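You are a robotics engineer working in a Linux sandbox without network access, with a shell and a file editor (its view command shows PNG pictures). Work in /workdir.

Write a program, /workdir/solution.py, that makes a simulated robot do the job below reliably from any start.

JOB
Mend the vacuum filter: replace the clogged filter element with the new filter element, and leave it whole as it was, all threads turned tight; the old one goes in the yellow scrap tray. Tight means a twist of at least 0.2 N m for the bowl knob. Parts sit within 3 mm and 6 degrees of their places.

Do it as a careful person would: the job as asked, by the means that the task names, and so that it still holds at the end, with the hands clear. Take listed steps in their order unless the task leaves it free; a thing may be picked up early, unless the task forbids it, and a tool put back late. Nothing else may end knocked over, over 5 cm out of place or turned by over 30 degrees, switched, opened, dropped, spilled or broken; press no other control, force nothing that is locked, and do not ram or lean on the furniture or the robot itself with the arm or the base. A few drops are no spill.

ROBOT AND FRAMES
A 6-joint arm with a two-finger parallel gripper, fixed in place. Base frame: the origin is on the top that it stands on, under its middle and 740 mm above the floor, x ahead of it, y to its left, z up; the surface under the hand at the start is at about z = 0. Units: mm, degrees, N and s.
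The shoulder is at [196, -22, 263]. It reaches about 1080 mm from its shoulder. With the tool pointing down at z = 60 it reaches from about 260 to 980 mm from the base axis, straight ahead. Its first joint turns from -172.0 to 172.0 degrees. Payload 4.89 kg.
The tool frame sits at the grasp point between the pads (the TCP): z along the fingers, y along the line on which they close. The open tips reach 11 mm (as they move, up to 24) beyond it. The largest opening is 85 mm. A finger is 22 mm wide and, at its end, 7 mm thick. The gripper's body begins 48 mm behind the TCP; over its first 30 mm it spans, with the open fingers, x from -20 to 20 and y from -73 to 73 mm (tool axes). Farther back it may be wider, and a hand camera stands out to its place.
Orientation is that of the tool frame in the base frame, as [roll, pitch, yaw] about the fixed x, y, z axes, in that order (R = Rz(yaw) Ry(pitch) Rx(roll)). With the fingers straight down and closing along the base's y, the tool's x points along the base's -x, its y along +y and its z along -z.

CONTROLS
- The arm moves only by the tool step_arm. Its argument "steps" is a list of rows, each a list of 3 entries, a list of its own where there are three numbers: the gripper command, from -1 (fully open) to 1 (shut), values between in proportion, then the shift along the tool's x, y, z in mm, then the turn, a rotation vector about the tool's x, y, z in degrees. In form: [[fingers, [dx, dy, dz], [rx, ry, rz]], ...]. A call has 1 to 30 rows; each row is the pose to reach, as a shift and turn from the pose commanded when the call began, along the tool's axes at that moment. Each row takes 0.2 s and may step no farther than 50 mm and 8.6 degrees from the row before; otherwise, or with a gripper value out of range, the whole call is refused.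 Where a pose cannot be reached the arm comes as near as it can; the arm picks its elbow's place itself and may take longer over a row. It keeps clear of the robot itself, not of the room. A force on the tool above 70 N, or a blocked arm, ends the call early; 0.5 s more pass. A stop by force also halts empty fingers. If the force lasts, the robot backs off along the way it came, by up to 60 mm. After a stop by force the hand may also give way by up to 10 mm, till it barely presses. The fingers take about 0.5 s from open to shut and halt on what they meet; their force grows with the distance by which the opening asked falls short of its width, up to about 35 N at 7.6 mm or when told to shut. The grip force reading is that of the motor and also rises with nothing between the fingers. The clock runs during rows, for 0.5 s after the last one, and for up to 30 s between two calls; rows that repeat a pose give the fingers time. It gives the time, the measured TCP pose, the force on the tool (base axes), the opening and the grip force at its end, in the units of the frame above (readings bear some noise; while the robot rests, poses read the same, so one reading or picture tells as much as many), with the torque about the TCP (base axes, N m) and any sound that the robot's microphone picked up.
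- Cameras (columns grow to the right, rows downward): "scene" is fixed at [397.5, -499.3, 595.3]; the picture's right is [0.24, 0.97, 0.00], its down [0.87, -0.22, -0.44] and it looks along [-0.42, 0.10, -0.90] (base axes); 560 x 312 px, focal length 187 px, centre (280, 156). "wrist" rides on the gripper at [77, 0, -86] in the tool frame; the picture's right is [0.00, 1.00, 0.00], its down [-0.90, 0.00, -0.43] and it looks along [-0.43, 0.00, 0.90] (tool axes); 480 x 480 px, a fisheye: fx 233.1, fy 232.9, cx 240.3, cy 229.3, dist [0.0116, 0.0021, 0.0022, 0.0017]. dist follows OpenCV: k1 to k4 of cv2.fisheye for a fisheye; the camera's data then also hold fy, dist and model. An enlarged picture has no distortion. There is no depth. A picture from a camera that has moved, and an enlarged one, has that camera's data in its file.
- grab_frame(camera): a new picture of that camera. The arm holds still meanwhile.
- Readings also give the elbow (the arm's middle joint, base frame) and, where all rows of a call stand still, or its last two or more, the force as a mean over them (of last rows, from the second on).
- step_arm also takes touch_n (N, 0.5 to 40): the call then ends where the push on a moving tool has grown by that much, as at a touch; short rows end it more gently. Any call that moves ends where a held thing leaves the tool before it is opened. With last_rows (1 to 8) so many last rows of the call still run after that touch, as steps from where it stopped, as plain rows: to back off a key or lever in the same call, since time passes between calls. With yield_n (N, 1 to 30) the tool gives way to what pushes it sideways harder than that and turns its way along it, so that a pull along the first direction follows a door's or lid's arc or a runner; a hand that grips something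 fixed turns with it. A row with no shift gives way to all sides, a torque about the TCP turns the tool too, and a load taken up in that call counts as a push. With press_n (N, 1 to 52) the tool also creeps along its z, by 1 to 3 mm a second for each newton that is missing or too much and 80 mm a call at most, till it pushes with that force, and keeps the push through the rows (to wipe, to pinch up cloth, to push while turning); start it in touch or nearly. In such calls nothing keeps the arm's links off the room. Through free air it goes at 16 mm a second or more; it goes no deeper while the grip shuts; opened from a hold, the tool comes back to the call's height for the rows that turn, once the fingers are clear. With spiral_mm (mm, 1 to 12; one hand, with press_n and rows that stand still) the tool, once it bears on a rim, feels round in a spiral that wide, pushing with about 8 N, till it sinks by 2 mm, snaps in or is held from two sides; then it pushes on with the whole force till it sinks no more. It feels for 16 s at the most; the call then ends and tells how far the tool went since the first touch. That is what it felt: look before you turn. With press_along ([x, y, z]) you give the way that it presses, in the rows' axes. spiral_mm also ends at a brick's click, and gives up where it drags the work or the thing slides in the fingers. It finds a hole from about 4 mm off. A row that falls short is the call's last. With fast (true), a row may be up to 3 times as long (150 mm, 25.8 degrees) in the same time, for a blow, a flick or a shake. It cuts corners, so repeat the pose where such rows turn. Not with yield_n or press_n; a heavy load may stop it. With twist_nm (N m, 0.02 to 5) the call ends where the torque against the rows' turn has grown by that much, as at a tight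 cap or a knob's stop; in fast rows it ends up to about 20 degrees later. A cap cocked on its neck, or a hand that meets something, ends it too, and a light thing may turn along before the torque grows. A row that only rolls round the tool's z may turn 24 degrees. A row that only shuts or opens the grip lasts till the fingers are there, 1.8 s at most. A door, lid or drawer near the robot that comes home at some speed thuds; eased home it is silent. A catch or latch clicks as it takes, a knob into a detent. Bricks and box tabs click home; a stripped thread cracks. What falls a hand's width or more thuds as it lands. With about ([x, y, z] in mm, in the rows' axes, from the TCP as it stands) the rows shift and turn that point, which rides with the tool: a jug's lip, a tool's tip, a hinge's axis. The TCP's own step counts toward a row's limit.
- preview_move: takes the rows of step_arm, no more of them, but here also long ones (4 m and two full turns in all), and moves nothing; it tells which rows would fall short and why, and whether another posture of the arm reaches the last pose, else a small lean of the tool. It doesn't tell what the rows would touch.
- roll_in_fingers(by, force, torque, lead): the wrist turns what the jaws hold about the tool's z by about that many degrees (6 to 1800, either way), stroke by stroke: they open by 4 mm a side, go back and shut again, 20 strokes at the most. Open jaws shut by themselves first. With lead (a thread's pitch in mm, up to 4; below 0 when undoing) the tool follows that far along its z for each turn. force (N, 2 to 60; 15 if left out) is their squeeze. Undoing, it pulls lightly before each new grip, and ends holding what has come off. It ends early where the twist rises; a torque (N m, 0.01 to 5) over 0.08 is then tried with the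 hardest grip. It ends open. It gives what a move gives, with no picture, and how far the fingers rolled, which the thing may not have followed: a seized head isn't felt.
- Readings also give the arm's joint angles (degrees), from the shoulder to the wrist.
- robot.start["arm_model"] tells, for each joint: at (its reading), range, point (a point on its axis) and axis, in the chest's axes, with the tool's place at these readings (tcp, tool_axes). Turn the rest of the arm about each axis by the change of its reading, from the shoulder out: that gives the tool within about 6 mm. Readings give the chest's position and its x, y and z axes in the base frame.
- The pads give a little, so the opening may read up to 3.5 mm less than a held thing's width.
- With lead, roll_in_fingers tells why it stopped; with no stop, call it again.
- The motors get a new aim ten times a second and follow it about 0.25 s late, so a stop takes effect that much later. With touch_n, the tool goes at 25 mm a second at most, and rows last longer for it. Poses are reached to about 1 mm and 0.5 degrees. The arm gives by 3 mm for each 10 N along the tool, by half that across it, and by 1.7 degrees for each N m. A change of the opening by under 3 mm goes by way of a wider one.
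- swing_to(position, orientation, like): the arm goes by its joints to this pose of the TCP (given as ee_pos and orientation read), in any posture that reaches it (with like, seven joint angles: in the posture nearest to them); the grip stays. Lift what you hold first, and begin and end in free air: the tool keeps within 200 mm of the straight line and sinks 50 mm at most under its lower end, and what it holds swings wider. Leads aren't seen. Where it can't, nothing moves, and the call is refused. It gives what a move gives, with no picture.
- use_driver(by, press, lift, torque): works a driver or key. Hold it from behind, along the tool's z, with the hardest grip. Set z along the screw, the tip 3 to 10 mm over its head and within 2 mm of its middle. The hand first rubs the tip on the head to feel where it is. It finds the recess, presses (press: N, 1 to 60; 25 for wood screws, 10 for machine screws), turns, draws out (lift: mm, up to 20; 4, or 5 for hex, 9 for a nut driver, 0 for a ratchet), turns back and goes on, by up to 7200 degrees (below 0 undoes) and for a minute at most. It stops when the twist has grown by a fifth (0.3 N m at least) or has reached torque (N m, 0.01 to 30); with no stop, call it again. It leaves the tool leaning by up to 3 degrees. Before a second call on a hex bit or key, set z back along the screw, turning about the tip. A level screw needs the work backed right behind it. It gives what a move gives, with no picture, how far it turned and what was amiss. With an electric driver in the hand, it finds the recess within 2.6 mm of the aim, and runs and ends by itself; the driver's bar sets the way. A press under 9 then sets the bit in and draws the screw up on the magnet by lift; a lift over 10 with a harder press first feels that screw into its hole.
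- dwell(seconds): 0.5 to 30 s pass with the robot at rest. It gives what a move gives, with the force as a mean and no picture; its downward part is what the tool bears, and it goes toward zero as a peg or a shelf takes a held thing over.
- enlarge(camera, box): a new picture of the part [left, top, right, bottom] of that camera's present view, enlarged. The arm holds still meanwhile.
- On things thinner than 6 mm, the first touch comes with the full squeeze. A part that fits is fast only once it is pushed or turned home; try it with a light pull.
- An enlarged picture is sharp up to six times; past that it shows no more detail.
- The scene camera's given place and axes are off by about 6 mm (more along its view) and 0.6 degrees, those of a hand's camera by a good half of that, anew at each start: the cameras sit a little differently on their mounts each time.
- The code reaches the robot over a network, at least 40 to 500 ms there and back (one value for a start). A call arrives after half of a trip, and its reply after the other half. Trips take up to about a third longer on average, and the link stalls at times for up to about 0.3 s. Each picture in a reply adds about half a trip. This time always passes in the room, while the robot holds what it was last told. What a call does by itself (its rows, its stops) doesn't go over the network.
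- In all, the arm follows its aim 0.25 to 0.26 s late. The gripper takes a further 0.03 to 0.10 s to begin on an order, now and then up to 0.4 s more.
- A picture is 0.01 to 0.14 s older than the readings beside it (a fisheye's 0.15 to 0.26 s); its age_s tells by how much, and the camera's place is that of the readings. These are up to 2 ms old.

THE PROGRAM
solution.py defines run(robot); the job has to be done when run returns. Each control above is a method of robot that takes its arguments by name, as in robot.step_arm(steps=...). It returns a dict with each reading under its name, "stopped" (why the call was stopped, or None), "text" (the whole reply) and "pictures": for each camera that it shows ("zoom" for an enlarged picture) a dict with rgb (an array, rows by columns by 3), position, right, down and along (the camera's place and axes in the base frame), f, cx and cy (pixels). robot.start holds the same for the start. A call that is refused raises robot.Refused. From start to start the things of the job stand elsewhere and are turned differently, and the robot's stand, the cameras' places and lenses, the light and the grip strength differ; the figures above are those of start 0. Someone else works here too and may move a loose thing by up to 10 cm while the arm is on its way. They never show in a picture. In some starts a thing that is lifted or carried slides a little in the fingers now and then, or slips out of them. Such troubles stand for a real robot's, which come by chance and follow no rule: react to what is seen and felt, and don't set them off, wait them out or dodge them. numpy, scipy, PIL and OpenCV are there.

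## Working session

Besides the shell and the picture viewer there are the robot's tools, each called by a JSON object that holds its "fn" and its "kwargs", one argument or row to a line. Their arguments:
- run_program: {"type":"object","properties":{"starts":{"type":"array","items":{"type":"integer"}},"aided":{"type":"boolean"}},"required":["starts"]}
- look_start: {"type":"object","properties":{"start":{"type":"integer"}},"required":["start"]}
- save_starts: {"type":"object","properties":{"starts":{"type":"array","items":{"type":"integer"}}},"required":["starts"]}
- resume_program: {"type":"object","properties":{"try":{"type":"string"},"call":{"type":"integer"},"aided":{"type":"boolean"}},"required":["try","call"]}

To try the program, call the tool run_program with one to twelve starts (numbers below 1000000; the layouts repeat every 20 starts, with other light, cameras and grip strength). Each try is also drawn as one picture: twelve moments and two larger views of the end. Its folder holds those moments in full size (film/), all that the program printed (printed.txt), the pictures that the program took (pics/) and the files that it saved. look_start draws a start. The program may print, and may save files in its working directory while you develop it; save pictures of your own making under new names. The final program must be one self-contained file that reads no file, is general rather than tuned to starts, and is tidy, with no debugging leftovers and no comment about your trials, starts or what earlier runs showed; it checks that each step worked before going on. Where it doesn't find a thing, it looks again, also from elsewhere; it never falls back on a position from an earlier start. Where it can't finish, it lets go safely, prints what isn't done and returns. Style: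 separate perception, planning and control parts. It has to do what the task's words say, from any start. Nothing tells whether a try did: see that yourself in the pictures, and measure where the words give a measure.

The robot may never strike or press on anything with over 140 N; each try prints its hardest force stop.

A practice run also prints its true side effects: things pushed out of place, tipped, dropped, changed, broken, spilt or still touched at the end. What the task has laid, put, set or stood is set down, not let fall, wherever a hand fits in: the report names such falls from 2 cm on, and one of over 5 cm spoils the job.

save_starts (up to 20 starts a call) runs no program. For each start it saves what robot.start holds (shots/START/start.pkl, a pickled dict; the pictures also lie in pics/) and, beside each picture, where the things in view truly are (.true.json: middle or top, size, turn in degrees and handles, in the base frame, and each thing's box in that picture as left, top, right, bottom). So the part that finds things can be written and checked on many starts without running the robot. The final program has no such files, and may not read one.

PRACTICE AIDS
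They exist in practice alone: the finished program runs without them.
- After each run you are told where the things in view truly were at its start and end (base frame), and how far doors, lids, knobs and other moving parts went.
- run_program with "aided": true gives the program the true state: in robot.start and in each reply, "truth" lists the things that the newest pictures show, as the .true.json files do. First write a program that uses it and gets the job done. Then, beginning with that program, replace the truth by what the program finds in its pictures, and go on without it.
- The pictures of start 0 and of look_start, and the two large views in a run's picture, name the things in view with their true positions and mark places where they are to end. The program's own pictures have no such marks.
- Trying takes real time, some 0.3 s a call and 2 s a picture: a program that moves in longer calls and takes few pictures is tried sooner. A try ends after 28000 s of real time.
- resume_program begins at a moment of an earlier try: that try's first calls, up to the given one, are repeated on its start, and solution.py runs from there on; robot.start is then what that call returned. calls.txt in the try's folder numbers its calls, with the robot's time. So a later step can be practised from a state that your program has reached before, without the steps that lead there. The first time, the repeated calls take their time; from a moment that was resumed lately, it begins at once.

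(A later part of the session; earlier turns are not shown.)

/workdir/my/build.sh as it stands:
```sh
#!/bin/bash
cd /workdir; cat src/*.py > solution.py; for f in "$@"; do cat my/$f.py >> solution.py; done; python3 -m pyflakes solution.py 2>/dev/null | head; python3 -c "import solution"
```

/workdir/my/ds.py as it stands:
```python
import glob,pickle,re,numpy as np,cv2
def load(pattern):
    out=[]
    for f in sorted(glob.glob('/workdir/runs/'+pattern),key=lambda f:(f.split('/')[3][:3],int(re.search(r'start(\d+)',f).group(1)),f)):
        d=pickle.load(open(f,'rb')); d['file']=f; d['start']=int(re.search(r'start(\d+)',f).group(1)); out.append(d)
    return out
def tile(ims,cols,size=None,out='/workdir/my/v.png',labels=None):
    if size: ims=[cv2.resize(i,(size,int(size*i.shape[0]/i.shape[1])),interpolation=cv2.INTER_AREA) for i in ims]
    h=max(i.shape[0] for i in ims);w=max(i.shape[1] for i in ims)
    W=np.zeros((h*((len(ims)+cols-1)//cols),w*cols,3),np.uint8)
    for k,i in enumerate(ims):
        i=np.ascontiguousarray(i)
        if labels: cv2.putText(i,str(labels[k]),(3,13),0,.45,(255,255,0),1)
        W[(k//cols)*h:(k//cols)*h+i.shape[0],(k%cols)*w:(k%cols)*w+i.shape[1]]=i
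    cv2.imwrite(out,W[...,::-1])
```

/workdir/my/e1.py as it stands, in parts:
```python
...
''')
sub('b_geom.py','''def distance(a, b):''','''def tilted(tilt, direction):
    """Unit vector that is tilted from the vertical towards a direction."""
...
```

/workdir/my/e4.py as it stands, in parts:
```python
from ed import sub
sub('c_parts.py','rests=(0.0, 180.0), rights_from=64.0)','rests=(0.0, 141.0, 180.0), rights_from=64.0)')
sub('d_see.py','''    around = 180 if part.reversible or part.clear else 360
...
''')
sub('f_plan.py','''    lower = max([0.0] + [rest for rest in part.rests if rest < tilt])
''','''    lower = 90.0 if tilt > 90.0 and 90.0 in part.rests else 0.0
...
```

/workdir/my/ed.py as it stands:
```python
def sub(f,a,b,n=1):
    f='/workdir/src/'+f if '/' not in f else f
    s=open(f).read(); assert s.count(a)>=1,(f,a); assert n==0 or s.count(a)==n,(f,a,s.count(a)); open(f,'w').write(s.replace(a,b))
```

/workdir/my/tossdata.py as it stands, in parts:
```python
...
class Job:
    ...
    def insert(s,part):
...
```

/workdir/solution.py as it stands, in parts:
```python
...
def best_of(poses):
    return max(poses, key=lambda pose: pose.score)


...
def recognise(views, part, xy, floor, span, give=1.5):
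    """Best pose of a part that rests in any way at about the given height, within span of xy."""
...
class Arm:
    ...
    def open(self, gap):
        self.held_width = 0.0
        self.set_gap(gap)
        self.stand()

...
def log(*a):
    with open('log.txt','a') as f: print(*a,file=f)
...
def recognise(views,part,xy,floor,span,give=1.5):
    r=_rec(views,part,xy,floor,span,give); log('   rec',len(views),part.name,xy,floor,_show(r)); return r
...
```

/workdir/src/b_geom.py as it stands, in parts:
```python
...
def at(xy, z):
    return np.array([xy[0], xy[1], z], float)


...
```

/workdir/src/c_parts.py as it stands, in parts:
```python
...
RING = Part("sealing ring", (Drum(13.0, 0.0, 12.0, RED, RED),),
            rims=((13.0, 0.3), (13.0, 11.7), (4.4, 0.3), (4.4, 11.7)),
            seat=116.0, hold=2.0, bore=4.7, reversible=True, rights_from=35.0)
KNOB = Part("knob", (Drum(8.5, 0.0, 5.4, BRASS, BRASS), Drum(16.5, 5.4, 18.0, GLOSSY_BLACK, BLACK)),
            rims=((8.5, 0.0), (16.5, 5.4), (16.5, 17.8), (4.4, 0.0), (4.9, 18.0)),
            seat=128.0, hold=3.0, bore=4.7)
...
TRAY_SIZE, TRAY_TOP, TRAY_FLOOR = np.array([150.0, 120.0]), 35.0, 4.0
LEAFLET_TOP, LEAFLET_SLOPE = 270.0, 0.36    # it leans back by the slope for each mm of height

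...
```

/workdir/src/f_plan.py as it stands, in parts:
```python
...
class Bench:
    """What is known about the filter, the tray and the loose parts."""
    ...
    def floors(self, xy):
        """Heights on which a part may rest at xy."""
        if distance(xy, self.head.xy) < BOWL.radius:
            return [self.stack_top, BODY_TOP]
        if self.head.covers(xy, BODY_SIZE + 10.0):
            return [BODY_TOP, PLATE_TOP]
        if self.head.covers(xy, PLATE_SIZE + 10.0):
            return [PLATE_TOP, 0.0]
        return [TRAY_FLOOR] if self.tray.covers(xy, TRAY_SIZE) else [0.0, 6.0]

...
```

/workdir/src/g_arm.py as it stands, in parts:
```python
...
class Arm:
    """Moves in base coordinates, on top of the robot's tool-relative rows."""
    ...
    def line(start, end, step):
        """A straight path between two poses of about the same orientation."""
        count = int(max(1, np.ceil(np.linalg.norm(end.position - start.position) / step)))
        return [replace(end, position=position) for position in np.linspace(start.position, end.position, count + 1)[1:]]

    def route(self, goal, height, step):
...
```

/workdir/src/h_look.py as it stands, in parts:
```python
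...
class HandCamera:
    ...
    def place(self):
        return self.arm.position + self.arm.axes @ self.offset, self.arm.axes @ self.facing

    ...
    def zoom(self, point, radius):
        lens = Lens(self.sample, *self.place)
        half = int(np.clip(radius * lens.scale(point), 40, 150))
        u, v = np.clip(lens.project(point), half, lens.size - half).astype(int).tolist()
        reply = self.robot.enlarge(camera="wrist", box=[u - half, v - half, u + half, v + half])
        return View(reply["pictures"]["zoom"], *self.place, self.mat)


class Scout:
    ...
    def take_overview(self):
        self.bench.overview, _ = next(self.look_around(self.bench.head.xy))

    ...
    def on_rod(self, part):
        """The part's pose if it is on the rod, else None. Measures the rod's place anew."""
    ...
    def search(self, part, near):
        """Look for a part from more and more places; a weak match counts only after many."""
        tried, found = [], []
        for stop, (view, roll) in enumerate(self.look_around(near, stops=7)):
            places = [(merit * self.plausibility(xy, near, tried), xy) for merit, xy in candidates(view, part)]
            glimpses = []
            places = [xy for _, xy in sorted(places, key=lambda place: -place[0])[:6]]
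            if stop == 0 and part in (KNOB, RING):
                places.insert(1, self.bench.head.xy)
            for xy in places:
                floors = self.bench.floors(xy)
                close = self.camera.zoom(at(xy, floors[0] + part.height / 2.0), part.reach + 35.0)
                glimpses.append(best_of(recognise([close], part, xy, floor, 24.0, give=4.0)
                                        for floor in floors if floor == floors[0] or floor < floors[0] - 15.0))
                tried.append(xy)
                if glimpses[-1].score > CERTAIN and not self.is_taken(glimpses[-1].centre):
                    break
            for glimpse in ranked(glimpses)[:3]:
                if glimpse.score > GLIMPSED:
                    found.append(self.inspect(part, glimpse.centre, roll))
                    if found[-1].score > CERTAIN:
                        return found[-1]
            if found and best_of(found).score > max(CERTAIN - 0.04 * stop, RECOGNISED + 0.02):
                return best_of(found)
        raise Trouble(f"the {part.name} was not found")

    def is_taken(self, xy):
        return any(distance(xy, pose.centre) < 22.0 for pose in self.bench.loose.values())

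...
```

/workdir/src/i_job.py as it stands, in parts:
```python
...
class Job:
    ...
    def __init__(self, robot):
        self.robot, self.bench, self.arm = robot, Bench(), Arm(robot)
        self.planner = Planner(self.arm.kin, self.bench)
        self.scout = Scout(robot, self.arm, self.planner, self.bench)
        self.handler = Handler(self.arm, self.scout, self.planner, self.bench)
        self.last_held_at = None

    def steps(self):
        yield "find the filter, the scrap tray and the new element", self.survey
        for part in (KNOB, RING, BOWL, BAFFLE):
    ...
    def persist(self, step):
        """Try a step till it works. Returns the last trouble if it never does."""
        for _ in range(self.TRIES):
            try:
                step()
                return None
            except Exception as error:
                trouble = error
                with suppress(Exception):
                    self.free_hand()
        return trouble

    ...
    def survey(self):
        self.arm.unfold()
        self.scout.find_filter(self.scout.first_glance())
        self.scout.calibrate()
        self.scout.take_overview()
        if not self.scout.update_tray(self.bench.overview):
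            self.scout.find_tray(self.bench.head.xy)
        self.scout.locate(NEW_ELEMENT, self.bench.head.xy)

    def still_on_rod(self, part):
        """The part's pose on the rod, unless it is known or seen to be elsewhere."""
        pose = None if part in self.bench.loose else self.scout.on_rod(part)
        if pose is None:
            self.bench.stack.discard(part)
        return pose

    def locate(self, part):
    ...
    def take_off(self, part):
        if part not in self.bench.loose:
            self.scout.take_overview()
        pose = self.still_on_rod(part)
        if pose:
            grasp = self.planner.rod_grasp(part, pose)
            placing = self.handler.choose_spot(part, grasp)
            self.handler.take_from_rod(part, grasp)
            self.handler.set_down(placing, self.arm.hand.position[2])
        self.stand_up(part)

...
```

{"fn": "run_program", "kwargs": {
  "starts": [5,12,14,21],
  "aided": true
}}

```text
start 5: the program ran to its end; ended at 1032 s after 398 calls; force stops 0; side effects: none; picture: runs/023_start5/film.png
truly, at the start (base frame, mm): filter head middle [116.0, -480.0, 72.0], turned -91.0 degrees; new filter element middle [220.0, -441.0, 28.0], turned 124.0 degrees; baffle plate middle [116.0, -480.0, 104.0], turned -91.0 degrees; filter bowl middle [116.0, -480.0, 78.0], turned -91.0 degrees; sealing ring middle [116.0, -480.0, 122.0], turned -91.0 degrees; bowl knob middle [116.0, -480.0, 137.0], turned -91.0 degrees; clogged filter element middle [116.0, -480.0, 68.0], turned -91.0 degrees; yellow scrap tray top [197.0, -703.0, 4.0], turned -93.0 degrees; scrap tray middle [197.0, -703.0, 18.0], turned -93.0 degrees
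truly, at the end (base frame, mm): filter head middle [116.0, -479.0, 72.0], turned -90.0 degrees; new filter element middle [116.0, -479.0, 68.0], turned 145.0 degrees; baffle plate middle [115.0, -479.0, 104.0], turned 126.0 degrees; filter bowl middle [115.0, -478.0, 78.0], turned -67.0 degrees; sealing ring middle [116.0, -479.0, 122.0], turned -158.0 degrees; bowl knob middle [116.0, -479.0, 137.0], turned -110.0 degrees; clogged filter element middle [196.0, -705.0, 32.0], turned -81.0 degrees; yellow scrap tray top [197.0, -703.0, 4.0], turned -93.0 degrees; scrap tray middle [197.0, -703.0, 18.0], turned -93.0 degrees; filter parts tray middle [203.0, -256.0, 10.0], turned -103.0 degrees; filter leaflet middle [444.0, -487.0, 133.0], turned -90.0 degrees
The filter has its new element, the knob is tight, and the old element is in the scrap tray.

start 12: the program ran to its end; ended at 1093 s after 417 calls; force stops 0; side effects: none; picture: runs/023_start12/film.png
truly, at the start (base frame, mm): filter head middle [111.0, -525.0, 72.0], turned -85.0 degrees; new filter element middle [218.0, -439.0, 28.0], turned -69.0 degrees; baffle plate middle [111.0, -525.0, 104.0], turned -85.0 degrees; filter bowl middle [111.0, -525.0, 78.0], turned -85.0 degrees; bowl knob middle [111.0, -525.0, 137.0], turned -85.0 degrees; clogged filter element middle [111.0, -525.0, 68.0], turned -85.0 degrees; yellow scrap tray top [147.0, -728.0, 4.0], turned -113.0 degrees; filter parts tray middle [166.0, -253.0, 10.0], turned -85.0 degrees; filter leaflet middle [428.0, -538.0, 133.0], turned -95.0 degrees
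truly, at the end (base frame, mm): filter head middle [110.0, -523.0, 72.0], turned -85.0 degrees; new filter element middle [111.0, -524.0, 68.0], turned -63.0 degrees; baffle plate middle [110.0, -523.0, 104.0], turned -66.0 degrees; filter bowl middle [111.0, -524.0, 78.0], turned 163.0 degrees; sealing ring middle [111.0, -523.0, 122.0], turned -47.0 degrees; bowl knob middle [110.0, -523.0, 137.0], turned -86.0 degrees; clogged filter element middle [149.0, -728.0, 32.0], turned -76.0 degrees; yellow scrap tray top [147.0, -728.0, 4.0], turned -113.0 degrees; scrap tray middle [147.0, -728.0, 18.0], turned -113.0 degrees; filter leaflet middle [428.0, -538.0, 133.0], turned -95.0 degrees; filter parts tray middle [166.0, -253.0, 10.0], turned -85.0 degrees
The filter has its new element, the knob is tight, and the old element is in the scrap tray.

start 14: the program ran to its end; ended at 1119 s after 472 calls; force stops 0; side effects: none; picture: runs/023_start14/film.png
truly, at the start (base frame, mm): filter head middle [231.0, -496.0, 72.0], turned -85.0 degrees; new filter element middle [125.0, -286.0, 34.0], turned 135.0 degrees; baffle plate middle [231.0, -496.0, 104.0], turned -85.0 degrees; filter bowl middle [231.0, -496.0, 78.0], turned -85.0 degrees; bowl knob middle [231.0, -496.0, 137.0], turned -85.0 degrees; yellow scrap tray top [205.0, -689.0, 4.0], turned -96.0 degrees; scrap tray middle [205.0, -689.0, 18.0], turned -96.0 degrees; filter parts tray middle [203.0, -274.0, 10.0], turned -97.0 degrees; filter leaflet middle [511.0, -638.0, 133.0], turned -93.0 degrees
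truly, at the end (base frame, mm): filter head middle [231.0, -495.0, 72.0], turned -85.0 degrees; new filter element middle [231.0, -495.0, 68.0], turned 172.0 degrees; baffle plate middle [231.0, -495.0, 104.0], turned -65.0 degrees; filter bowl middle [231.0, -495.0, 78.0], turned -119.0 degrees; sealing ring middle [230.0, -495.0, 122.0], turned -70.0 degrees; bowl knob middle [231.0, -495.0, 137.0], turned -113.0 degrees; clogged filter element middle [194.0, -678.0, 32.0], turned 11.0 degrees; yellow scrap tray top [205.0, -689.0, 4.0], turned -96.0 degrees; scrap tray middle [205.0, -689.0, 18.0], turned -96.0 degrees; filter parts tray middle [203.0, -274.0, 10.0], turned -97.0 degrees; filter leaflet middle [511.0, -638.0, 133.0], turned -93.0 degrees
The filter has its new element, the knob is tight, and the old element is in the scrap tray.

start 21: the program ran to its end; ended at 1032 s after 451 calls; force stops 0; side effects: none; picture: runs/023_start21/film.png
truly, at the start (base frame, mm): filter head middle [523.0, 103.0, 72.0], turned 16.0 degrees; new filter element middle [525.0, 240.0, 28.0], turned 160.0 degrees; baffle plate middle [523.0, 103.0, 104.0], turned 16.0 degrees; filter bowl middle [523.0, 103.0, 78.0], turned 16.0 degrees; bowl knob middle [523.0, 103.0, 137.0], turned 16.0 degrees; clogged filter element middle [523.0, 103.0, 68.0], turned 16.0 degrees; yellow scrap tray top [756.0, 243.0, 4.0], turned -25.0 degrees; scrap tray middle [756.0, 243.0, 18.0], turned -25.0 degrees
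truly, at the end (base frame, mm): filter head middle [520.0, 104.0, 72.0], turned 17.0 degrees; new filter element middle [521.0, 103.0, 68.0], turned 126.0 degrees; baffle plate middle [520.0, 103.0, 104.0], turned 161.0 degrees; filter bowl middle [521.0, 103.0, 78.0], turned 70.0 degrees; sealing ring middle [521.0, 103.0, 122.0], turned 21.0 degrees; bowl knob middle [520.0, 104.0, 137.0], turned -22.0 degrees; clogged filter element middle [751.0, 245.0, 24.0], turned 23.0 degrees; yellow scrap tray top [757.0, 244.0, 4.0], turned -25.0 degrees; scrap tray middle [757.0, 244.0, 18.0], turned -25.0 degrees; filter parts tray middle [237.0, 219.0, 10.0], turned -28.0 degrees; filter leaflet middle [450.0, 501.0, 133.0], turned -3.0 degrees
The filter has its new element, the knob is tight, and the old element is in the scrap tray.
```

```bash
cd /workdir; python3 my/sum.py 023 | cut -c1-330; grep -c SHORT runs/023*/log.txt
```

```text
023_start5 spirals 0 ['END 1031.7 real 870']
    
    66 DROP sealing take z187.6: found-sealing t1 s0.76 E1 tt0; shift-sealing(0>0) 
    124 DROP bowl take z229.3: 
    157 DROP bowl flip z0: shift-bowl(-46>44) shift-bowl(-30>46) shift-bowl(-46>44) shift-bowl(-30>46) 
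    287 DROP baffle flip z0: shift-baffle(46>-74) found-baffle t0 s0.71 E1 tt0; [456 close_on:the fingers did not close on the part] found-knob t0 s0.68 E1 tt0;
023_start12 spirals 0 ['END 1092.5 real 884']
    
    66 DROP sealing take z188.3: found-sealing t0 s0.91 E1 tt0; 
    102 DROP bowl take z230.2: 
    135 DROP bowl flip z0: shift-bowl(-46>44) shift-bowl(-9>-9) shift-bowl(0>0) shift-bowl(-46>44) shift-bowl(-18>-18) [247 recheck:the bowl is no longer where it was] found-bowl t1 s0.42 E1 tt0; shift-bowl(30>30) 
    335 DROP baffle flip z0: shift-baffle(46>-74) found-baffle t0 s0.73 E1 tt0;
023_start14 spirals 2 ['END 1119.0 real 935']
    
    66 DROP sealing take z188.6: 
    111 DROP bowl take z229.9: found-bowl t90 s0.76 E1 tt90; shift-bowl(-46>44) 
    158 DROP bowl flip z0: shift-bowl(-46>44) shift-bowl(-46>44) shift-bowl(-46>44) shift-bowl(-46>44) 
    288 DROP baffle flip z0: shift-baffle(46>-74) shift-baffle(46>-74) [327 recheck:the baffle plate is no longer where it was] found-baffle t179 s0.72 E1 tt180; shift-baffle(46>-74) found-baffle t0 s0.72 E1 tt0; 
    392 DROP clogged scrap z226.: found-clogged t15 s0.57 E3 tt20; shift-clogged(0>0) found-clogged t1 s0.74 E1 tt0; shift-new(-18>-18)
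023_start21 spirals 0 ['END 1032.3 real 916']
    
    66 DROP sealing take z187.1: 
    111 DROP bowl take z229.3: 
    144 DROP bowl flip z0: shift-bowl(-46>44) shift-bowl(-46>44) [184 set_down:the part slipped out of the fingers] found-bowl t89 s0.66 E1 tt90; shift-bowl(30>-46) found-bowl t1 s0.61 E1 tt0; 
    263 DROP baffle flip z0: shift-baffle(46>-74) shift-baffle(46>-74) [301 recheck:the baffle plate is no longer where it was] shift-baffle(46>-74) shift-baffle(0>0) 
    376 DROP clogged scrap z225.5: found-clogged t89 s0.64 E1 tt90; shift-clogged(0>0) [428 thread_on:the part slipped out of the fingers] found-new t1 s0.66 E1 tt0;
runs/023_start12/log.txt:14
runs/023_start14/log.txt:5
runs/023_start21/log.txt:6
runs/023_start5/log.txt:1
```

```bash
cd /workdir; cp -r src bak/src_023; my/build.sh; wc -l solution.py; awk 'length>120{print FILENAME": "FNR": "length}' src/*.py; python3 - <<'E'
import ast,re,collections
s=open('/workdir/solution.py').read(); t=ast.parse(s)
names=collections.Counter(re.findall(r'[A-Za-z_]\w*',re.sub(r'"""[\s\S]*?"""|#.*','',s)))
print([n for n,c in names.items() if c==1 and (re.search(r'(def|class) '+n+r'\b',s) or re.search(r'^\s*(self\.)?'+n+r'\b.*=',s,re.M) or re.search(r'import.*\b'+n+r'\b',s))])
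for f in ast.walk(t):
    if isinstance(f,ast.FunctionDef):
        used={n.id for n in ast.walk(f) if isinstance(n,ast.Name) and isinstance(n.ctx,ast.Load)}
        st={n.id for n in ast.walk(f) if isinstance(n,ast.Name) and isinstance(n.ctx,ast.Store)}|{a.arg for a in f.args.args}
        un=st-used-{'_','self'}
        if un: print(f.name,un)
print(re.findall(r'.*\n\n\n\n+.*',s)[:5])
E
grep -n "self.robot" src/i_job.py src/h_look.py | cut -c1-140
```

```text
1820 solution.py
src/g_arm.py: 94: 121
['numpy', 'like']
['    return 11.0 + 0.92 * (np.sqrt(57.15 ** 2 - (gap / 2.0 - 4.9) ** 2) - 43.04)\n\n\n\n# ======================================================================================']
src/i_job.py:168:        self.robot, self.bench, self.arm = robot, Bench(), Arm(robot)
src/h_look.py:11:        self.robot, self.arm = robot, arm
src/h_look.py:26:        picture = self.robot.grab_frame(camera="wrist")["pictures"]["wrist"]
src/h_look.py:34:        reply = self.robot.enlarge(camera="wrist", box=[u - half, v - half, u + half, v + half])
src/h_look.py:46:        self.robot, self.arm, self.planner, self.bench, self.kin = robot, arm, planner, bench, arm.kin
src/h_look.py:74:        pictures = self.robot.start["pictures"].values()
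```

```bash
cd /workdir/my; python3 - <<'E'
from ed import sub
sub('b_geom.py',"- 43.04)\n\n","- 43.04)\n")
sub('g_arm.py','''        return [replace(end, position=position) for position in np.linspace(start.position, end.position, count + 1)[1:]]
''','''        return [replace(end, position=point) for point in np.linspace(start.position, end.position, count + 1)[1:]]
''')
sub('i_job.py','''        self.robot, self.bench, self.arm = robot, Bench(), Arm(robot)
''','''        self.bench, self.arm = Bench(), Arm(robot)
''')
sub('i_job.py','''        self.last_held_at = None

    def steps''','''        self.last_held_at = None
        self.retrying = False

    def steps''')
sub('i_job.py','''        for _ in range(self.TRIES):
            try:
''','''        for attempt in range(self.TRIES):
            self.retrying = attempt > 0
            try:
''')
sub('i_job.py','''        """The part's pose on the rod, unless it is known or seen to be elsewhere."""
        pose = None if part in self.bench.loose else self.scout.on_rod(part)
        if pose is None:
            self.bench.stack.discard(part)
        return pose
''','''        """The part's pose on the rod, unless it is elsewhere. After trouble the rod is always measured anew."""
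        pose = self.scout.on_rod(part) if self.retrying or part not in self.bench.loose else None
        if pose is None or part in self.bench.loose:
            self.bench.stack.discard(part)
            return None
        return pose
''')
sub('i_job.py','''        if part not in self.bench.loose:
            self.scout.take_overview()
        pose = self.still_on_rod(part)
''','''        self.scout.take_overview()
        pose = self.still_on_rod(part)
''')
sub('h_look.py','''            glimpses = []
            places = [xy for _, xy in sorted(places, key=lambda place: -place[0])[:6]]
            if stop == 0 and part in (KNOB, RING):
                places.insert(1, self.bench.head.xy)
            for xy in places:
                floors = self.bench.floors(xy)
                close = self.camera.zoom(at(xy, floors[0] + part.height / 2.0), part.reach + 35.0)
                glimpses.append(best_of(recognise([close], part, xy, floor, 24.0, give=4.0)
                                        for floor in floors if floor == floors[0] or floor < floors[0] - 15.0))
                tried.append(xy)
''','''            places = [xy for _, xy in sorted(places, key=lambda place: -place[0])[:6]]
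            if stop == 0 and part in (KNOB, RING):
                places.insert(1, self.bench.head.xy)      # these are small enough to lie on top of the stack
            glimpses = []
            for xy in places:
                glimpses.append(self.glimpse(part, xy))
                tried.append(xy)
''')
sub('h_look.py','''    def is_taken(self, xy):''','''    def glimpse(self, part, xy):
        """The pose near xy that best suits one enlarged picture from where the camera is."""
        usual, other = self.bench.floors(xy)[0], self.bench.floors(xy)[-1]
        close = self.camera.zoom(at(xy, usual + part.height / 2.0), part.reach + 35.0)
        floors = [usual, other] if usual - other > 15.0 else [usual]
        return best_of(recognise([close], part, xy, floor, 24.0, give=4.0) for floor in floors)

    def is_taken(self, xy):''')
sub('h_look.py','''        usual, other = self.bench.floors(xy)[0], self.bench.floors(xy)[-1]
        close = self.camera.zoom(at(xy, usual + part.height / 2.0), part.reach + 35.0)
        floors = [usual, other] if usual - other > 15.0 else [usual]
        return''','''        floors = self.bench.floors(xy)
        close = self.camera.zoom(at(xy, floors[0] + part.height / 2.0), part.reach + 35.0)
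        floors = floors if np.ptp(floors) > 15.0 else floors[:1]
        return''')
sub('f_plan.py','''        """Heights on which a part may rest at xy."""''','''        """Heights on which a part may rest at xy, the likeliest first."""''')
sub('f_plan.py','''else [0.0, 6.0]''','''else [0.0, PARTS_TRAY_FLOOR]''')
sub('c_parts.py','''LEAFLET_TOP,''','''PARTS_TRAY_FLOOR = 6.0
LEAFLET_TOP,''')
E
./build.sh; cd ..; awk 'length>120{print FILENAME": "FNR": "length}' src/*.py; grep -n -i "start [0-9]\|trial\|debug\|truth\|open(\|pickle" solution.py | head; md5sum solution.py
```

```text
1251:    def open(self, gap):
1629:        self.arm.open(self.grasp.release_gap)
1728:            arm.open(handler.grasp.release_gap)
78a23c7451d0b40adbfe936bd325e1b9  solution.py
```

{"fn": "run_program", "kwargs": {
  "starts": [100,101,102,103,104,105,106,107,108,109]
}}

```text
start 100: the program ran to its end; ended at 707 s after 247 calls; force stops 0; side effects: none; picture: runs/024_start100/film.png
truly, at the start (base frame, mm): filter head middle [234.0, -453.0, 72.0], turned -100.0 degrees; new filter element middle [359.0, -425.0, 28.0], turned -82.0 degrees; baffle plate middle [234.0, -453.0, 104.0], turned -100.0 degrees; filter bowl middle [234.0, -453.0, 78.0], turned -100.0 degrees; sealing ring middle [234.0, -453.0, 122.0], turned -100.0 degrees; bowl knob middle [234.0, -453.0, 137.0], turned -100.0 degrees; clogged filter element middle [234.0, -453.0, 68.0], turned -100.0 degrees; yellow scrap tray top [277.0, -712.0, 4.0], turned -115.0 degrees
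truly, at the end (base frame, mm): filter head middle [234.0, -451.0, 72.0], turned -100.0 degrees; new filter element middle [233.0, -452.0, 68.0], turned -94.0 degrees; baffle plate middle [234.0, -451.0, 104.0], turned -59.0 degrees; filter bowl middle [234.0, -451.0, 78.0], turned -175.0 degrees; sealing ring middle [233.0, -451.0, 122.0], turned -104.0 degrees; bowl knob middle [234.0, -451.0, 137.0], turned -124.0 degrees; clogged filter element middle [280.0, -712.0, 32.0], turned -105.0 degrees; yellow scrap tray top [277.0, -712.0, 4.0], turned -115.0 degrees; scrap tray middle [277.0, -712.0, 18.0], turned -115.0 degrees; filter leaflet middle [540.0, -586.0, 133.0], turned -98.0 degrees; filter parts tray middle [279.0, -189.0, 10.0], turned -69.0 degrees
The filter has its new element, the knob is tight, and the old element is in the scrap tray.

start 101: the program ran to its end; ended at 754 s after 249 calls; force stops 0; side effects: none; picture: runs/024_start101/film.png
truly, at the start (base frame, mm): filter head middle [522.0, 104.0, 72.0], turned 16.0 degrees; new filter element middle [525.0, 240.0, 28.0], turned 160.0 degrees; baffle plate middle [522.0, 104.0, 104.0], turned 16.0 degrees; filter bowl middle [522.0, 104.0, 78.0], turned 16.0 degrees; sealing ring middle [522.0, 104.0, 122.0], turned 16.0 degrees; bowl knob middle [522.0, 104.0, 137.0], turned 16.0 degrees; clogged filter element middle [522.0, 104.0, 68.0], turned 16.0 degrees; yellow scrap tray top [756.0, 243.0, 4.0], turned -25.0 degrees; filter parts tray middle [236.0, 219.0, 10.0], turned -28.0 degrees
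truly, at the end (base frame, mm): filter head middle [521.0, 104.0, 72.0], turned 17.0 degrees; new filter element middle [521.0, 103.0, 68.0], turned 140.0 degrees; baffle plate middle [521.0, 104.0, 104.0], turned 18.0 degrees; filter bowl middle [520.0, 104.0, 78.0], turned 31.0 degrees; sealing ring middle [521.0, 103.0, 122.0], turned 51.0 degrees; bowl knob middle [521.0, 104.0, 137.0], turned -170.0 degrees; clogged filter element middle [758.0, 244.0, 32.0], turned 20.0 degrees; yellow scrap tray top [756.0, 243.0, 4.0], turned -25.0 degrees; scrap tray middle [756.0, 243.0, 18.0], turned -25.0 degrees; filter parts tray middle [236.0, 219.0, 10.0], turned -28.0 degrees; filter leaflet middle [450.0, 501.0, 133.0], turned -3.0 degrees
The filter has its new element, the knob is tight, and the old element is in the scrap tray.

start 102: the program ran to its end; ended at 733 s after 251 calls; force stops 0; side effects: none; picture: runs/024_start102/film.png
truly, at the start (base frame, mm): filter head middle [436.0, -278.0, 72.0], turned -75.0 degrees; new filter element middle [367.0, -43.0, 34.0], turned -67.0 degrees; baffle plate middle [436.0, -278.0, 104.0], turned -75.0 degrees; filter bowl middle [436.0, -278.0, 78.0], turned -75.0 degrees; sealing ring middle [436.0, -278.0, 122.0], turned -75.0 degrees; bowl knob middle [436.0, -278.0, 137.0], turned -75.0 degrees; clogged filter element middle [436.0, -278.0, 68.0], turned -75.0 degrees; yellow scrap tray top [676.0, -329.0, 4.0], turned -61.0 degrees; filter leaflet middle [713.0, -5.0, 133.0], turned -39.0 degrees
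truly, at the end (base frame, mm): filter head middle [436.0, -278.0, 72.0], turned -76.0 degrees; new filter element middle [436.0, -278.0, 68.0], turned -8.0 degrees; baffle plate middle [436.0, -277.0, 104.0], turned -16.0 degrees; filter bowl middle [435.0, -278.0, 78.0], turned -61.0 degrees; sealing ring middle [436.0, -277.0, 122.0], turned -73.0 degrees; bowl knob middle [436.0, -278.0, 137.0], turned -96.0 degrees; clogged filter element middle [676.0, -330.0, 32.0], turned -66.0 degrees; yellow scrap tray top [676.0, -329.0, 4.0], turned -61.0 degrees; scrap tray middle [676.0, -329.0, 18.0], turned -61.0 degrees; filter parts tray middle [317.0, -16.0, 10.0], turned -53.0 degrees; filter leaflet middle [713.0, -5.0, 133.0], turned -39.0 degrees
The filter has its new element, the knob is tight, and the old element is in the scrap tray.

start 103: the program ran to its end; ended at 754 s after 248 calls; force stops 0; side effects: none; picture: runs/024_start103/film.png
truly, at the start (base frame, mm): filter head middle [245.0, -531.0, 72.0], turned -132.0 degrees; new filter element middle [113.0, -323.0, 28.0], turned -58.0 degrees; baffle plate middle [245.0, -531.0, 104.0], turned -132.0 degrees; filter bowl middle [245.0, -531.0, 78.0], turned -132.0 degrees; sealing ring middle [245.0, -531.0, 122.0], turned -132.0 degrees; bowl knob middle [245.0, -531.0, 137.0], turned -132.0 degrees; clogged filter element middle [245.0, -531.0, 68.0], turned -132.0 degrees; yellow scrap tray top [304.0, -734.0, 4.0], turned -81.0 degrees; scrap tray middle [304.0, -734.0, 18.0], turned -81.0 degrees; filter parts tray middle [280.0, -226.0, 10.0], turned -98.0 degrees
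truly, at the end (base frame, mm): filter head middle [245.0, -530.0, 72.0], turned -132.0 degrees; new filter element middle [245.0, -531.0, 68.0], turned -53.0 degrees; baffle plate middle [245.0, -530.0, 104.0], turned -126.0 degrees; filter bowl middle [245.0, -530.0, 78.0], turned -132.0 degrees; sealing ring middle [245.0, -531.0, 122.0], turned -126.0 degrees; bowl knob middle [245.0, -530.0, 137.0], turned -180.0 degrees; clogged filter element middle [306.0, -735.0, 32.0], turned -137.0 degrees; yellow scrap tray top [304.0, -734.0, 4.0], turned -81.0 degrees; scrap tray middle [304.0, -734.0, 18.0], turned -81.0 degrees; filter leaflet middle [546.0, -527.0, 133.0], turned -86.0 degrees; filter parts tray middle [280.0, -226.0, 10.0], turned -98.0 degrees
The filter has its new element, the knob is tight, and the old element is in the scrap tray.

start 104: the program ran to its end; ended at 784 s after 249 calls; force stops 0; side effects: none; picture: runs/024_start104/film.png
truly, at the start (base frame, mm): filter head middle [98.0, -476.0, 72.0], turned -58.0 degrees; new filter element middle [188.0, -310.0, 34.0], turned -113.0 degrees; baffle plate middle [98.0, -476.0, 104.0], turned -58.0 degrees; filter bowl middle [98.0, -476.0, 78.0], turned -58.0 degrees; sealing ring middle [98.0, -476.0, 122.0], turned -58.0 degrees; bowl knob middle [98.0, -476.0, 137.0], turned -58.0 degrees; clogged filter element middle [98.0, -476.0, 68.0], turned -58.0 degrees; yellow scrap tray top [146.0, -694.0, 4.0], turned -116.0 degrees; scrap tray middle [146.0, -694.0, 18.0], turned -116.0 degrees
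truly, at the end (base frame, mm): filter head middle [99.0, -473.0, 72.0], turned -58.0 degrees; new filter element middle [98.0, -473.0, 68.0], turned -177.0 degrees; baffle plate middle [99.0, -473.0, 104.0], turned -32.0 degrees; filter bowl middle [98.0, -472.0, 78.0], turned -66.0 degrees; sealing ring middle [99.0, -473.0, 122.0], turned -58.0 degrees; bowl knob middle [99.0, -473.0, 137.0], turned -94.0 degrees; clogged filter element middle [147.0, -695.0, 32.0], turned -46.0 degrees; yellow scrap tray top [146.0, -694.0, 4.0], turned -116.0 degrees; scrap tray middle [146.0, -694.0, 18.0], turned -116.0 degrees; filter parts tray middle [210.0, -228.0, 10.0], turned -95.0 degrees; filter leaflet middle [453.0, -380.0, 133.0], turned -90.0 degrees
The filter has its new element, the knob is tight, and the old element is in the scrap tray.

start 105: the program ran to its end; ended at 762 s after 273 calls; force stops 0; side effects: none; picture: runs/024_start105/film.png
truly, at the start (base frame, mm): filter head middle [116.0, -480.0, 72.0], turned -91.0 degrees; new filter element middle [220.0, -441.0, 28.0], turned 124.0 degrees; baffle plate middle [116.0, -480.0, 104.0], turned -91.0 degrees; filter bowl middle [116.0, -480.0, 78.0], turned -91.0 degrees; sealing ring middle [116.0, -480.0, 122.0], turned -91.0 degrees; bowl knob middle [116.0, -480.0, 137.0], turned -91.0 degrees; clogged filter element middle [116.0, -480.0, 68.0], turned -91.0 degrees; yellow scrap tray top [197.0, -703.0, 4.0], turned -93.0 degrees
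truly, at the end (base frame, mm): filter head middle [117.0, -478.0, 72.0], turned -91.0 degrees; new filter element middle [118.0, -479.0, 68.0], turned 145.0 degrees; baffle plate middle [118.0, -478.0, 104.0], turned -53.0 degrees; filter bowl middle [117.0, -479.0, 78.0], turned -75.0 degrees; sealing ring middle [118.0, -478.0, 122.0], turned 174.0 degrees; bowl knob middle [117.0, -478.0, 137.0], turned -95.0 degrees; clogged filter element middle [200.0, -704.0, 32.0], turned -101.0 degrees; yellow scrap tray top [197.0, -703.0, 4.0], turned -93.0 degrees; scrap tray middle [197.0, -703.0, 18.0], turned -93.0 degrees; filter parts tray middle [203.0, -256.0, 10.0], turned -103.0 degrees; filter leaflet middle [441.0, -486.0, 133.0], turned -91.0 degrees
The filter has its new element, the knob is tight, and the old element is in the scrap tray.

start 106: the program ran to its end; ended at 900 s after 296 calls; force stops 0; side effects: none; picture: runs/024_start106/film.png
truly, at the start (base frame, mm): filter head middle [470.0, -244.0, 72.0], turned -25.0 degrees; new filter element middle [299.0, -124.0, 34.0], turned 119.0 degrees; baffle plate middle [470.0, -244.0, 104.0], turned -25.0 degrees; filter bowl middle [470.0, -244.0, 78.0], turned -25.0 degrees; bowl knob middle [470.0, -244.0, 137.0], turned -25.0 degrees; clogged filter element middle [470.0, -244.0, 68.0], turned -25.0 degrees; yellow scrap tray top [682.0, -400.0, 4.0], turned -39.0 degrees
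truly, at the end (base frame, mm): filter head middle [470.0, -244.0, 72.0], turned -25.0 degrees; new filter element middle [470.0, -244.0, 68.0], turned 136.0 degrees; baffle plate middle [470.0, -244.0, 104.0], turned -25.0 degrees; filter bowl middle [470.0, -244.0, 78.0], turned -16.0 degrees; sealing ring middle [470.0, -244.0, 122.0], turned -114.0 degrees; bowl knob middle [470.0, -244.0, 137.0], turned -65.0 degrees; clogged filter element middle [678.0, -401.0, 32.0], turned -24.0 degrees; yellow scrap tray top [682.0, -400.0, 4.0], turned -39.0 degrees; filter parts tray middle [321.0, -45.0, 10.0], turned -42.0 degrees; filter leaflet middle [684.0, 1.0, 133.0], turned -40.0 degrees; scrap tray middle [682.0, -400.0, 18.0], turned -39.0 degrees
The filter has its new element, the knob is tight, and the old element is in the scrap tray.

start 107: the program ran to its end; ended at 728 s after 249 calls; force stops 0; side effects: none; picture: runs/024_start107/film.png
truly, at the start (base frame, mm): filter head middle [196.0, -518.0, 72.0], turned -117.0 degrees; new filter element middle [83.0, -351.0, 28.0], turned -19.0 degrees; baffle plate middle [196.0, -518.0, 104.0], turned -117.0 degrees; filter bowl middle [196.0, -518.0, 78.0], turned -117.0 degrees; bowl knob middle [196.0, -518.0, 137.0], turned -117.0 degrees; clogged filter element middle [196.0, -518.0, 68.0], turned -117.0 degrees; yellow scrap tray top [298.0, -730.0, 4.0], turned -97.0 degrees; filter parts tray middle [269.0, -239.0, 10.0], turned -92.0 degrees; filter leaflet middle [510.0, -379.0, 133.0], turned -91.0 degrees
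truly, at the end (base frame, mm): filter head middle [197.0, -517.0, 72.0], turned -117.0 degrees; new filter element middle [197.0, -517.0, 68.0], turned -12.0 degrees; baffle plate middle [197.0, -516.0, 104.0], turned -96.0 degrees; filter bowl middle [197.0, -517.0, 78.0], turned -111.0 degrees; sealing ring middle [197.0, -517.0, 122.0], turned -112.0 degrees; bowl knob middle [197.0, -517.0, 137.0], turned -139.0 degrees; clogged filter element middle [299.0, -730.0, 32.0], turned -114.0 degrees; yellow scrap tray top [298.0, -730.0, 4.0], turned -97.0 degrees; scrap tray middle [298.0, -730.0, 18.0], turned -97.0 degrees; filter leaflet middle [510.0, -379.0, 133.0], turned -91.0 degrees; filter parts tray middle [269.0, -239.0, 10.0], turned -92.0 degrees
The filter has its new element, the knob is tight, and the old element is in the scrap tray.

start 108: the program ran to its end; ended at 810 s after 259 calls; force stops 0; side effects: none; picture: runs/024_start108/film.png
truly, at the start (base frame, mm): filter head middle [185.0, -517.0, 72.0], turned -74.0 degrees; new filter element middle [48.0, -423.0, 28.0], turned -178.0 degrees; baffle plate middle [185.0, -517.0, 104.0], turned -74.0 degrees; filter bowl middle [185.0, -517.0, 78.0], turned -74.0 degrees; bowl knob middle [185.0, -517.0, 137.0], turned -74.0 degrees; yellow scrap tray top [203.0, -707.0, 4.0], turned -104.0 degrees
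truly, at the end (base frame, mm): filter head middle [186.0, -515.0, 72.0], turned -74.0 degrees; new filter element middle [186.0, -515.0, 68.0], turned -118.0 degrees; baffle plate middle [186.0, -515.0, 104.0], turned 0.0 degrees; filter bowl middle [185.0, -516.0, 78.0], turned -74.0 degrees; sealing ring middle [186.0, -515.0, 122.0], turned -68.0 degrees; bowl knob middle [186.0, -515.0, 137.0], turned -100.0 degrees; clogged filter element middle [203.0, -708.0, 32.0], turned -74.0 degrees; yellow scrap tray top [203.0, -708.0, 4.0], turned -104.0 degrees; filter leaflet middle [428.0, -593.0, 133.0], turned -90.0 degrees; scrap tray middle [203.0, -708.0, 18.0], turned -104.0 degrees; filter parts tray middle [173.0, -252.0, 10.0], turned -104.0 degrees
The filter has its new element, the knob is tight, and the old element is in the scrap tray.

start 109: the program ran to its end; ended at 769 s after 254 calls; force stops 0; side effects: none; picture: runs/024_start109/film.png
truly, at the start (base frame, mm): filter head middle [275.0, -456.0, 72.0], turned -54.0 degrees; new filter element middle [146.0, -492.0, 28.0], turned 98.0 degrees; baffle plate middle [275.0, -456.0, 104.0], turned -54.0 degrees; filter bowl middle [275.0, -456.0, 78.0], turned -54.0 degrees; sealing ring middle [275.0, -456.0, 122.0], turned -54.0 degrees; bowl knob middle [275.0, -456.0, 137.0], turned -54.0 degrees; clogged filter element middle [275.0, -456.0, 68.0], turned -54.0 degrees; yellow scrap tray top [259.0, -720.0, 4.0], turned -111.0 degrees; filter leaflet middle [549.0, -583.0, 133.0], turned -93.0 degrees; filter parts tray middle [271.0, -178.0, 10.0], turned -98.0 degrees
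truly, at the end (base frame, mm): filter head middle [275.0, -455.0, 72.0], turned -54.0 degrees; new filter element middle [275.0, -454.0, 68.0], turned 93.0 degrees; baffle plate middle [274.0, -454.0, 104.0], turned -69.0 degrees; filter bowl middle [275.0, -456.0, 78.0], turned -54.0 degrees; sealing ring middle [275.0, -455.0, 122.0], turned -57.0 degrees; bowl knob middle [275.0, -455.0, 137.0], turned -73.0 degrees; clogged filter element middle [260.0, -722.0, 32.0], turned -64.0 degrees; yellow scrap tray top [259.0, -720.0, 4.0], turned -111.0 degrees; filter leaflet middle [549.0, -583.0, 133.0], turned -93.0 degrees; scrap tray middle [259.0, -720.0, 18.0], turned -111.0 degrees; filter parts tray middle [271.0, -178.0, 10.0], turned -98.0 degrees
The filter has its new element, the knob is tight, and the old element is in the scrap tray.
```

```bash
cd /workdir; head -c 600 runs/024_start105/calls.txt; echo; grep -c . runs/024_start105/calls.txt; cd my; python3 - <<'E'
from ds import *
import itertools
for run,g in itertools.groupby(load('023_*/*.pkl'),key=lambda d:d['file'].split('/')[3]):
    last=None; o=[]
    for d in g:
        t=d['truth'].get('filter head')
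        if t and t['centre']!=last: o.append(f"{d['tag']}{[int(x) for x in t['centre'][:2]]}@{d['file'].split('/')[-1][1:4]}"); last=t['centre']
    print(run,*o)
E
cd ..; grep -l leaflet shots/5/pics/*.json shots/25/pics/*.json; python3 - <<'E'
import json,glob
for f in glob.glob('/workdir/shots/*5/pics/*.true.json'):
    if f.split('/')[3] in('5','25'):
        J=json.load(open(f)); print(f[9:],[(t['centre'],t['yaw']) for v in J.values() if isinstance(v,list) for t in v if 'leaflet' in t['name']])
E
```

```text
1 4.2 s step_arm
2 4.3 s grab_frame
3 6.4 s step_arm
4 6.5 s enlarge
5 8.0 s step_arm
6 8.1 s enlarge
7 12.4 s step_arm
8 12.5 s enlarge
9 16.9 s step_arm
10 17.0 s enlarge
11 21.1 s step_arm
12 21.2 s enlarge
13 27.1 s step_arm
14 27.2 s grab_frame
15 28.6 s step_arm
16 28.7 s grab_frame
17 31.1 s enlarge
18 33.7 s step_arm
19 33.8 s enlarge
20 35.3 s step_arm
21 35.4 s enlarge
22 40.5 s step_arm
23 40.6 s grab_frame
24 42.9 s step_arm
25 43.0 s enlarge
26 44.0 s step_arm
27 44.2 s enlarge
28 46.0 s preview_move
29 46.8 s step_arm
30 47.6 s step_arm
31 49.2 s step_arm
32 50.7 s step_arm
33 11
273
023_start5 find_filter[116, -480]@002 inspect_knob[116, -479]@044
023_start12 find_filter[111, -525]@002 inspect_knob[110, -524]@044 on_rod_knob[110, -523]@414
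023_start14 find_filter[231, -496]@002 inspect_knob[230, -496]@044 inspect_baffle[231, -496]@228 on_rod_knob[231, -495]@469
023_start21 find_filter[523, 103]@002 inspect_knob[522, 103]@044 on_rod_knob[520, 104]@448
shots/25/pics/000_scene.true.json
shots/25/pics/000_wrist.true.json
shots/5/pics/000_wrist.true.json []
shots/5/pics/000_scene.true.json []
shots/25/pics/000_wrist.true.json [([441.0, -486.0, 133.0], -91.0)]
shots/25/pics/000_scene.true.json [([441.0, -486.0, 133.0], -91.0)]
```

View /workdir/runs/024_start105/film.png

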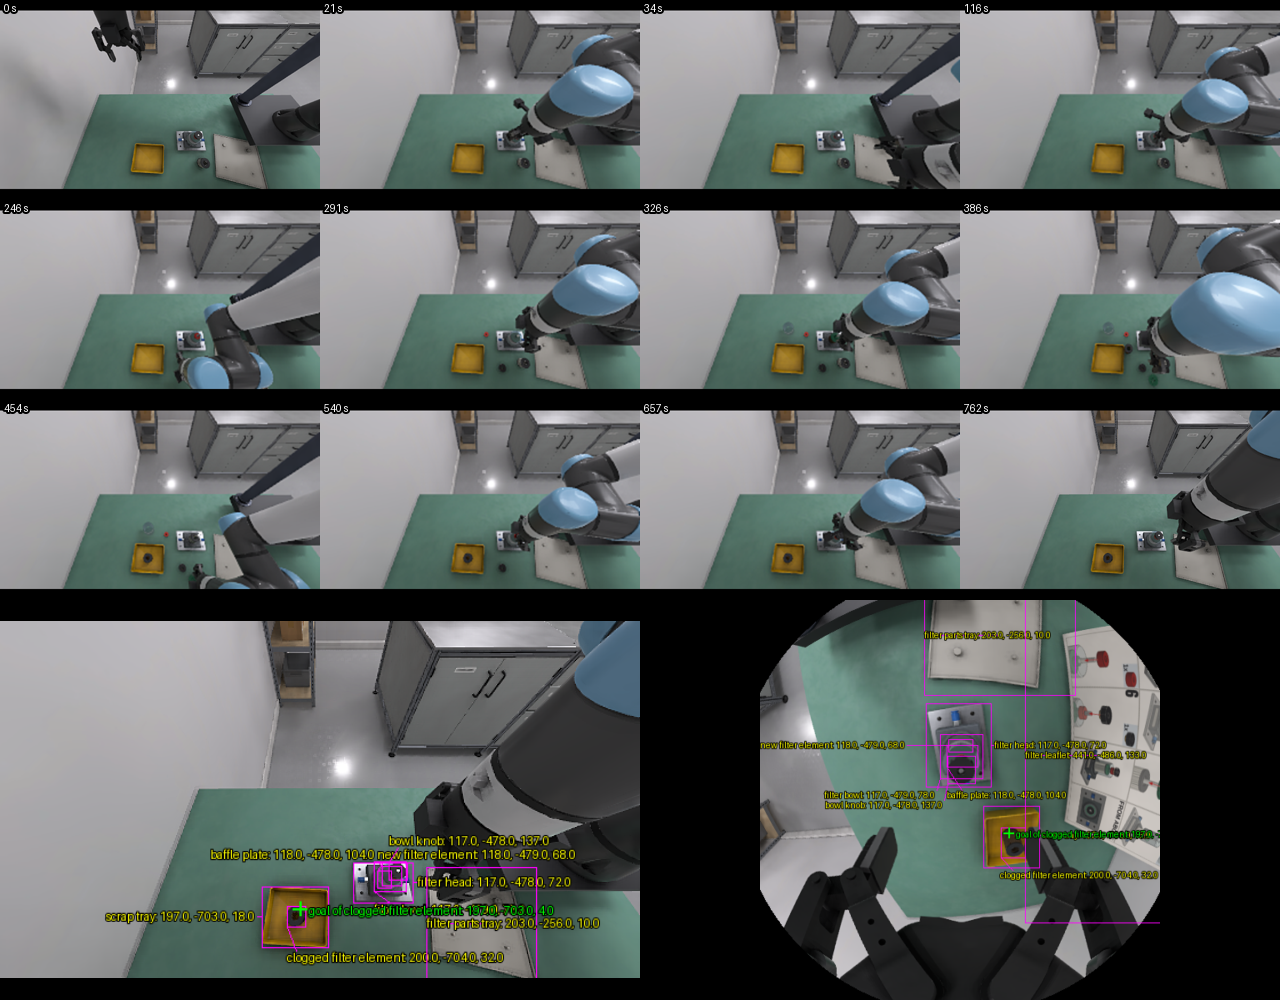

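```bash
cd /workdir; cp solution.py bak/final_024.py; grep -n "roll_in" runs/024_start10[012]/calls.txt | cut -c10-; grep -A1 "roll_in" runs/024_start101/calls.txt | tail -6; cd my; python3 - <<'E'
import glob,pickle,re
o=[]
for r in sorted(glob.glob('/workdir/runs/0[12][0-9]_start*')):
    F=sorted(glob.glob(r+'/d*on_rod_knob.pkl'))
    if len(F)<4: continue
    a,b=(pickle.load(open(f,'rb'))['truth'] for f in (F[0],F[-1]))
    if b['bowl knob']['centre'][2]<130 or int(F[-1].split('/')[-1][1:4])<150: continue
    d=(b['bowl knob']['yaw']-b['filter head']['yaw']+180)%360-180
    R=[l for l in open(r+'/log.txt') if "roll_in_fingers {'by': 1800" in l]
    o.append(f"{r.split('/')[-1].replace('_start','_')}:{d:.0f}/z{b['bowl knob']['centre'][2]:.0f}/Tz{re.search(r'Tz(\S+)',R[-1])[1]}")
print(*o); print(R[-2][-330:],R[-1][-330:])
E
```

```text
start100/calls.txt:33:33 114.5 s roll_in_fingers
start100/calls.txt:34:34 177.2 s roll_in_fingers
start100/calls.txt:35:35 236.0 s roll_in_fingers
start100/calls.txt:238:238 600.0 s roll_in_fingers
start100/calls.txt:239:239 663.9 s roll_in_fingers
start100/calls.txt:240:240 699.4 s roll_in_fingers
start101/calls.txt:33:33 115.8 s roll_in_fingers
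start101/calls.txt:34:34 191.3 s roll_in_fingers
start101/calls.txt:35:35 235.4 s roll_in_fingers
start101/calls.txt:240:240 639.7 s roll_in_fingers
start101/calls.txt:241:241 700.1 s roll_in_fingers
start101/calls.txt:242:242 745.1 s roll_in_fingers
start102/calls.txt:33:33 112.8 s roll_in_fingers
start102/calls.txt:34:34 187.8 s roll_in_fingers
start102/calls.txt:35:35 232.2 s roll_in_fingers
start102/calls.txt:242:242 630.5 s roll_in_fingers
start102/calls.txt:243:243 691.8 s roll_in_fingers
start102/calls.txt:244:244 725.9 s roll_in_fingers
36 236.3 s step_arm
--
240 639.7 s roll_in_fingers
241 700.1 s roll_in_fingers
242 745.1 s roll_in_fingers
243 746.2 s step_arm
016_0:-46/z137/Tz0.02 017_11:-14/z137/Tz0.01 017_18:-52/z137/Tz-0.01 017_2:-22/z137/Tz0.0 017_7:-167/z137/Tz-0.03 018_1:-84/z137/Tz0.02 018_10:-32/z137/Tz0.03 018_13:37/z137/Tz-0.01 018_15:-22/z137/Tz0.0 018_16:-26/z137/Tz-0.03 018_3:-34/z137/Tz0.01 018_4:-21/z137/Tz-0.05 018_8:-32/z137/Tz0.0 018_9:-43/z137/Tz0.03 020_12:124/z137/Tz0.0 020_14:-27/z137/Tz0.02 020_17:131/z137/Tz0.02 020_20:113/z137/Tz0.01 020_21:-13/z137/Tz-0.01 020_23:-24/z137/Tz-0.02 020_27:-23/z137/Tz0.0 020_30:-21/z137/Tz0.01 020_6:-32/z137/Tz-0.01 021_12:-16/z137/Tz0.02 021_19:-27/z137/Tz0.02 021_22:-17/z137/Tz0.0 023_12:-1/z137/Tz-0.03 023_14:-28/z137/Tz0.04 023_21:-39/z137/Tz-0.02 023_5:-20/z137/Tz0.0
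  #390 988.1 roll_in_fingers {'by': 1800.0, 'lead': 1.25, 'force': 25.0, 'torque': 0.4} p[116.1, -479.1, 154.9] o[179.4, 0.1, -69.7] F[-0.4, -0.26, 0.06] Tz-0.02 gap48.7 j7 150.5 fingers rolled: 900.0 | strokes: 6
   #391 1022.9 roll_in_fingers {'by': 1800.0, 'lead': 1.25, 'force': 25.0, 'torque': 0.4} p[116.3, -479.5, 153.7] o[-179.5, -0.2, 114.9] F[-0.03, -0.16, 0.05] Tz0.0 gap48.7 j7 -34.0 fingers rolled: 208.0 | strokes: 4 | stopped: the twist at the wrist rose to the torque asked for
```

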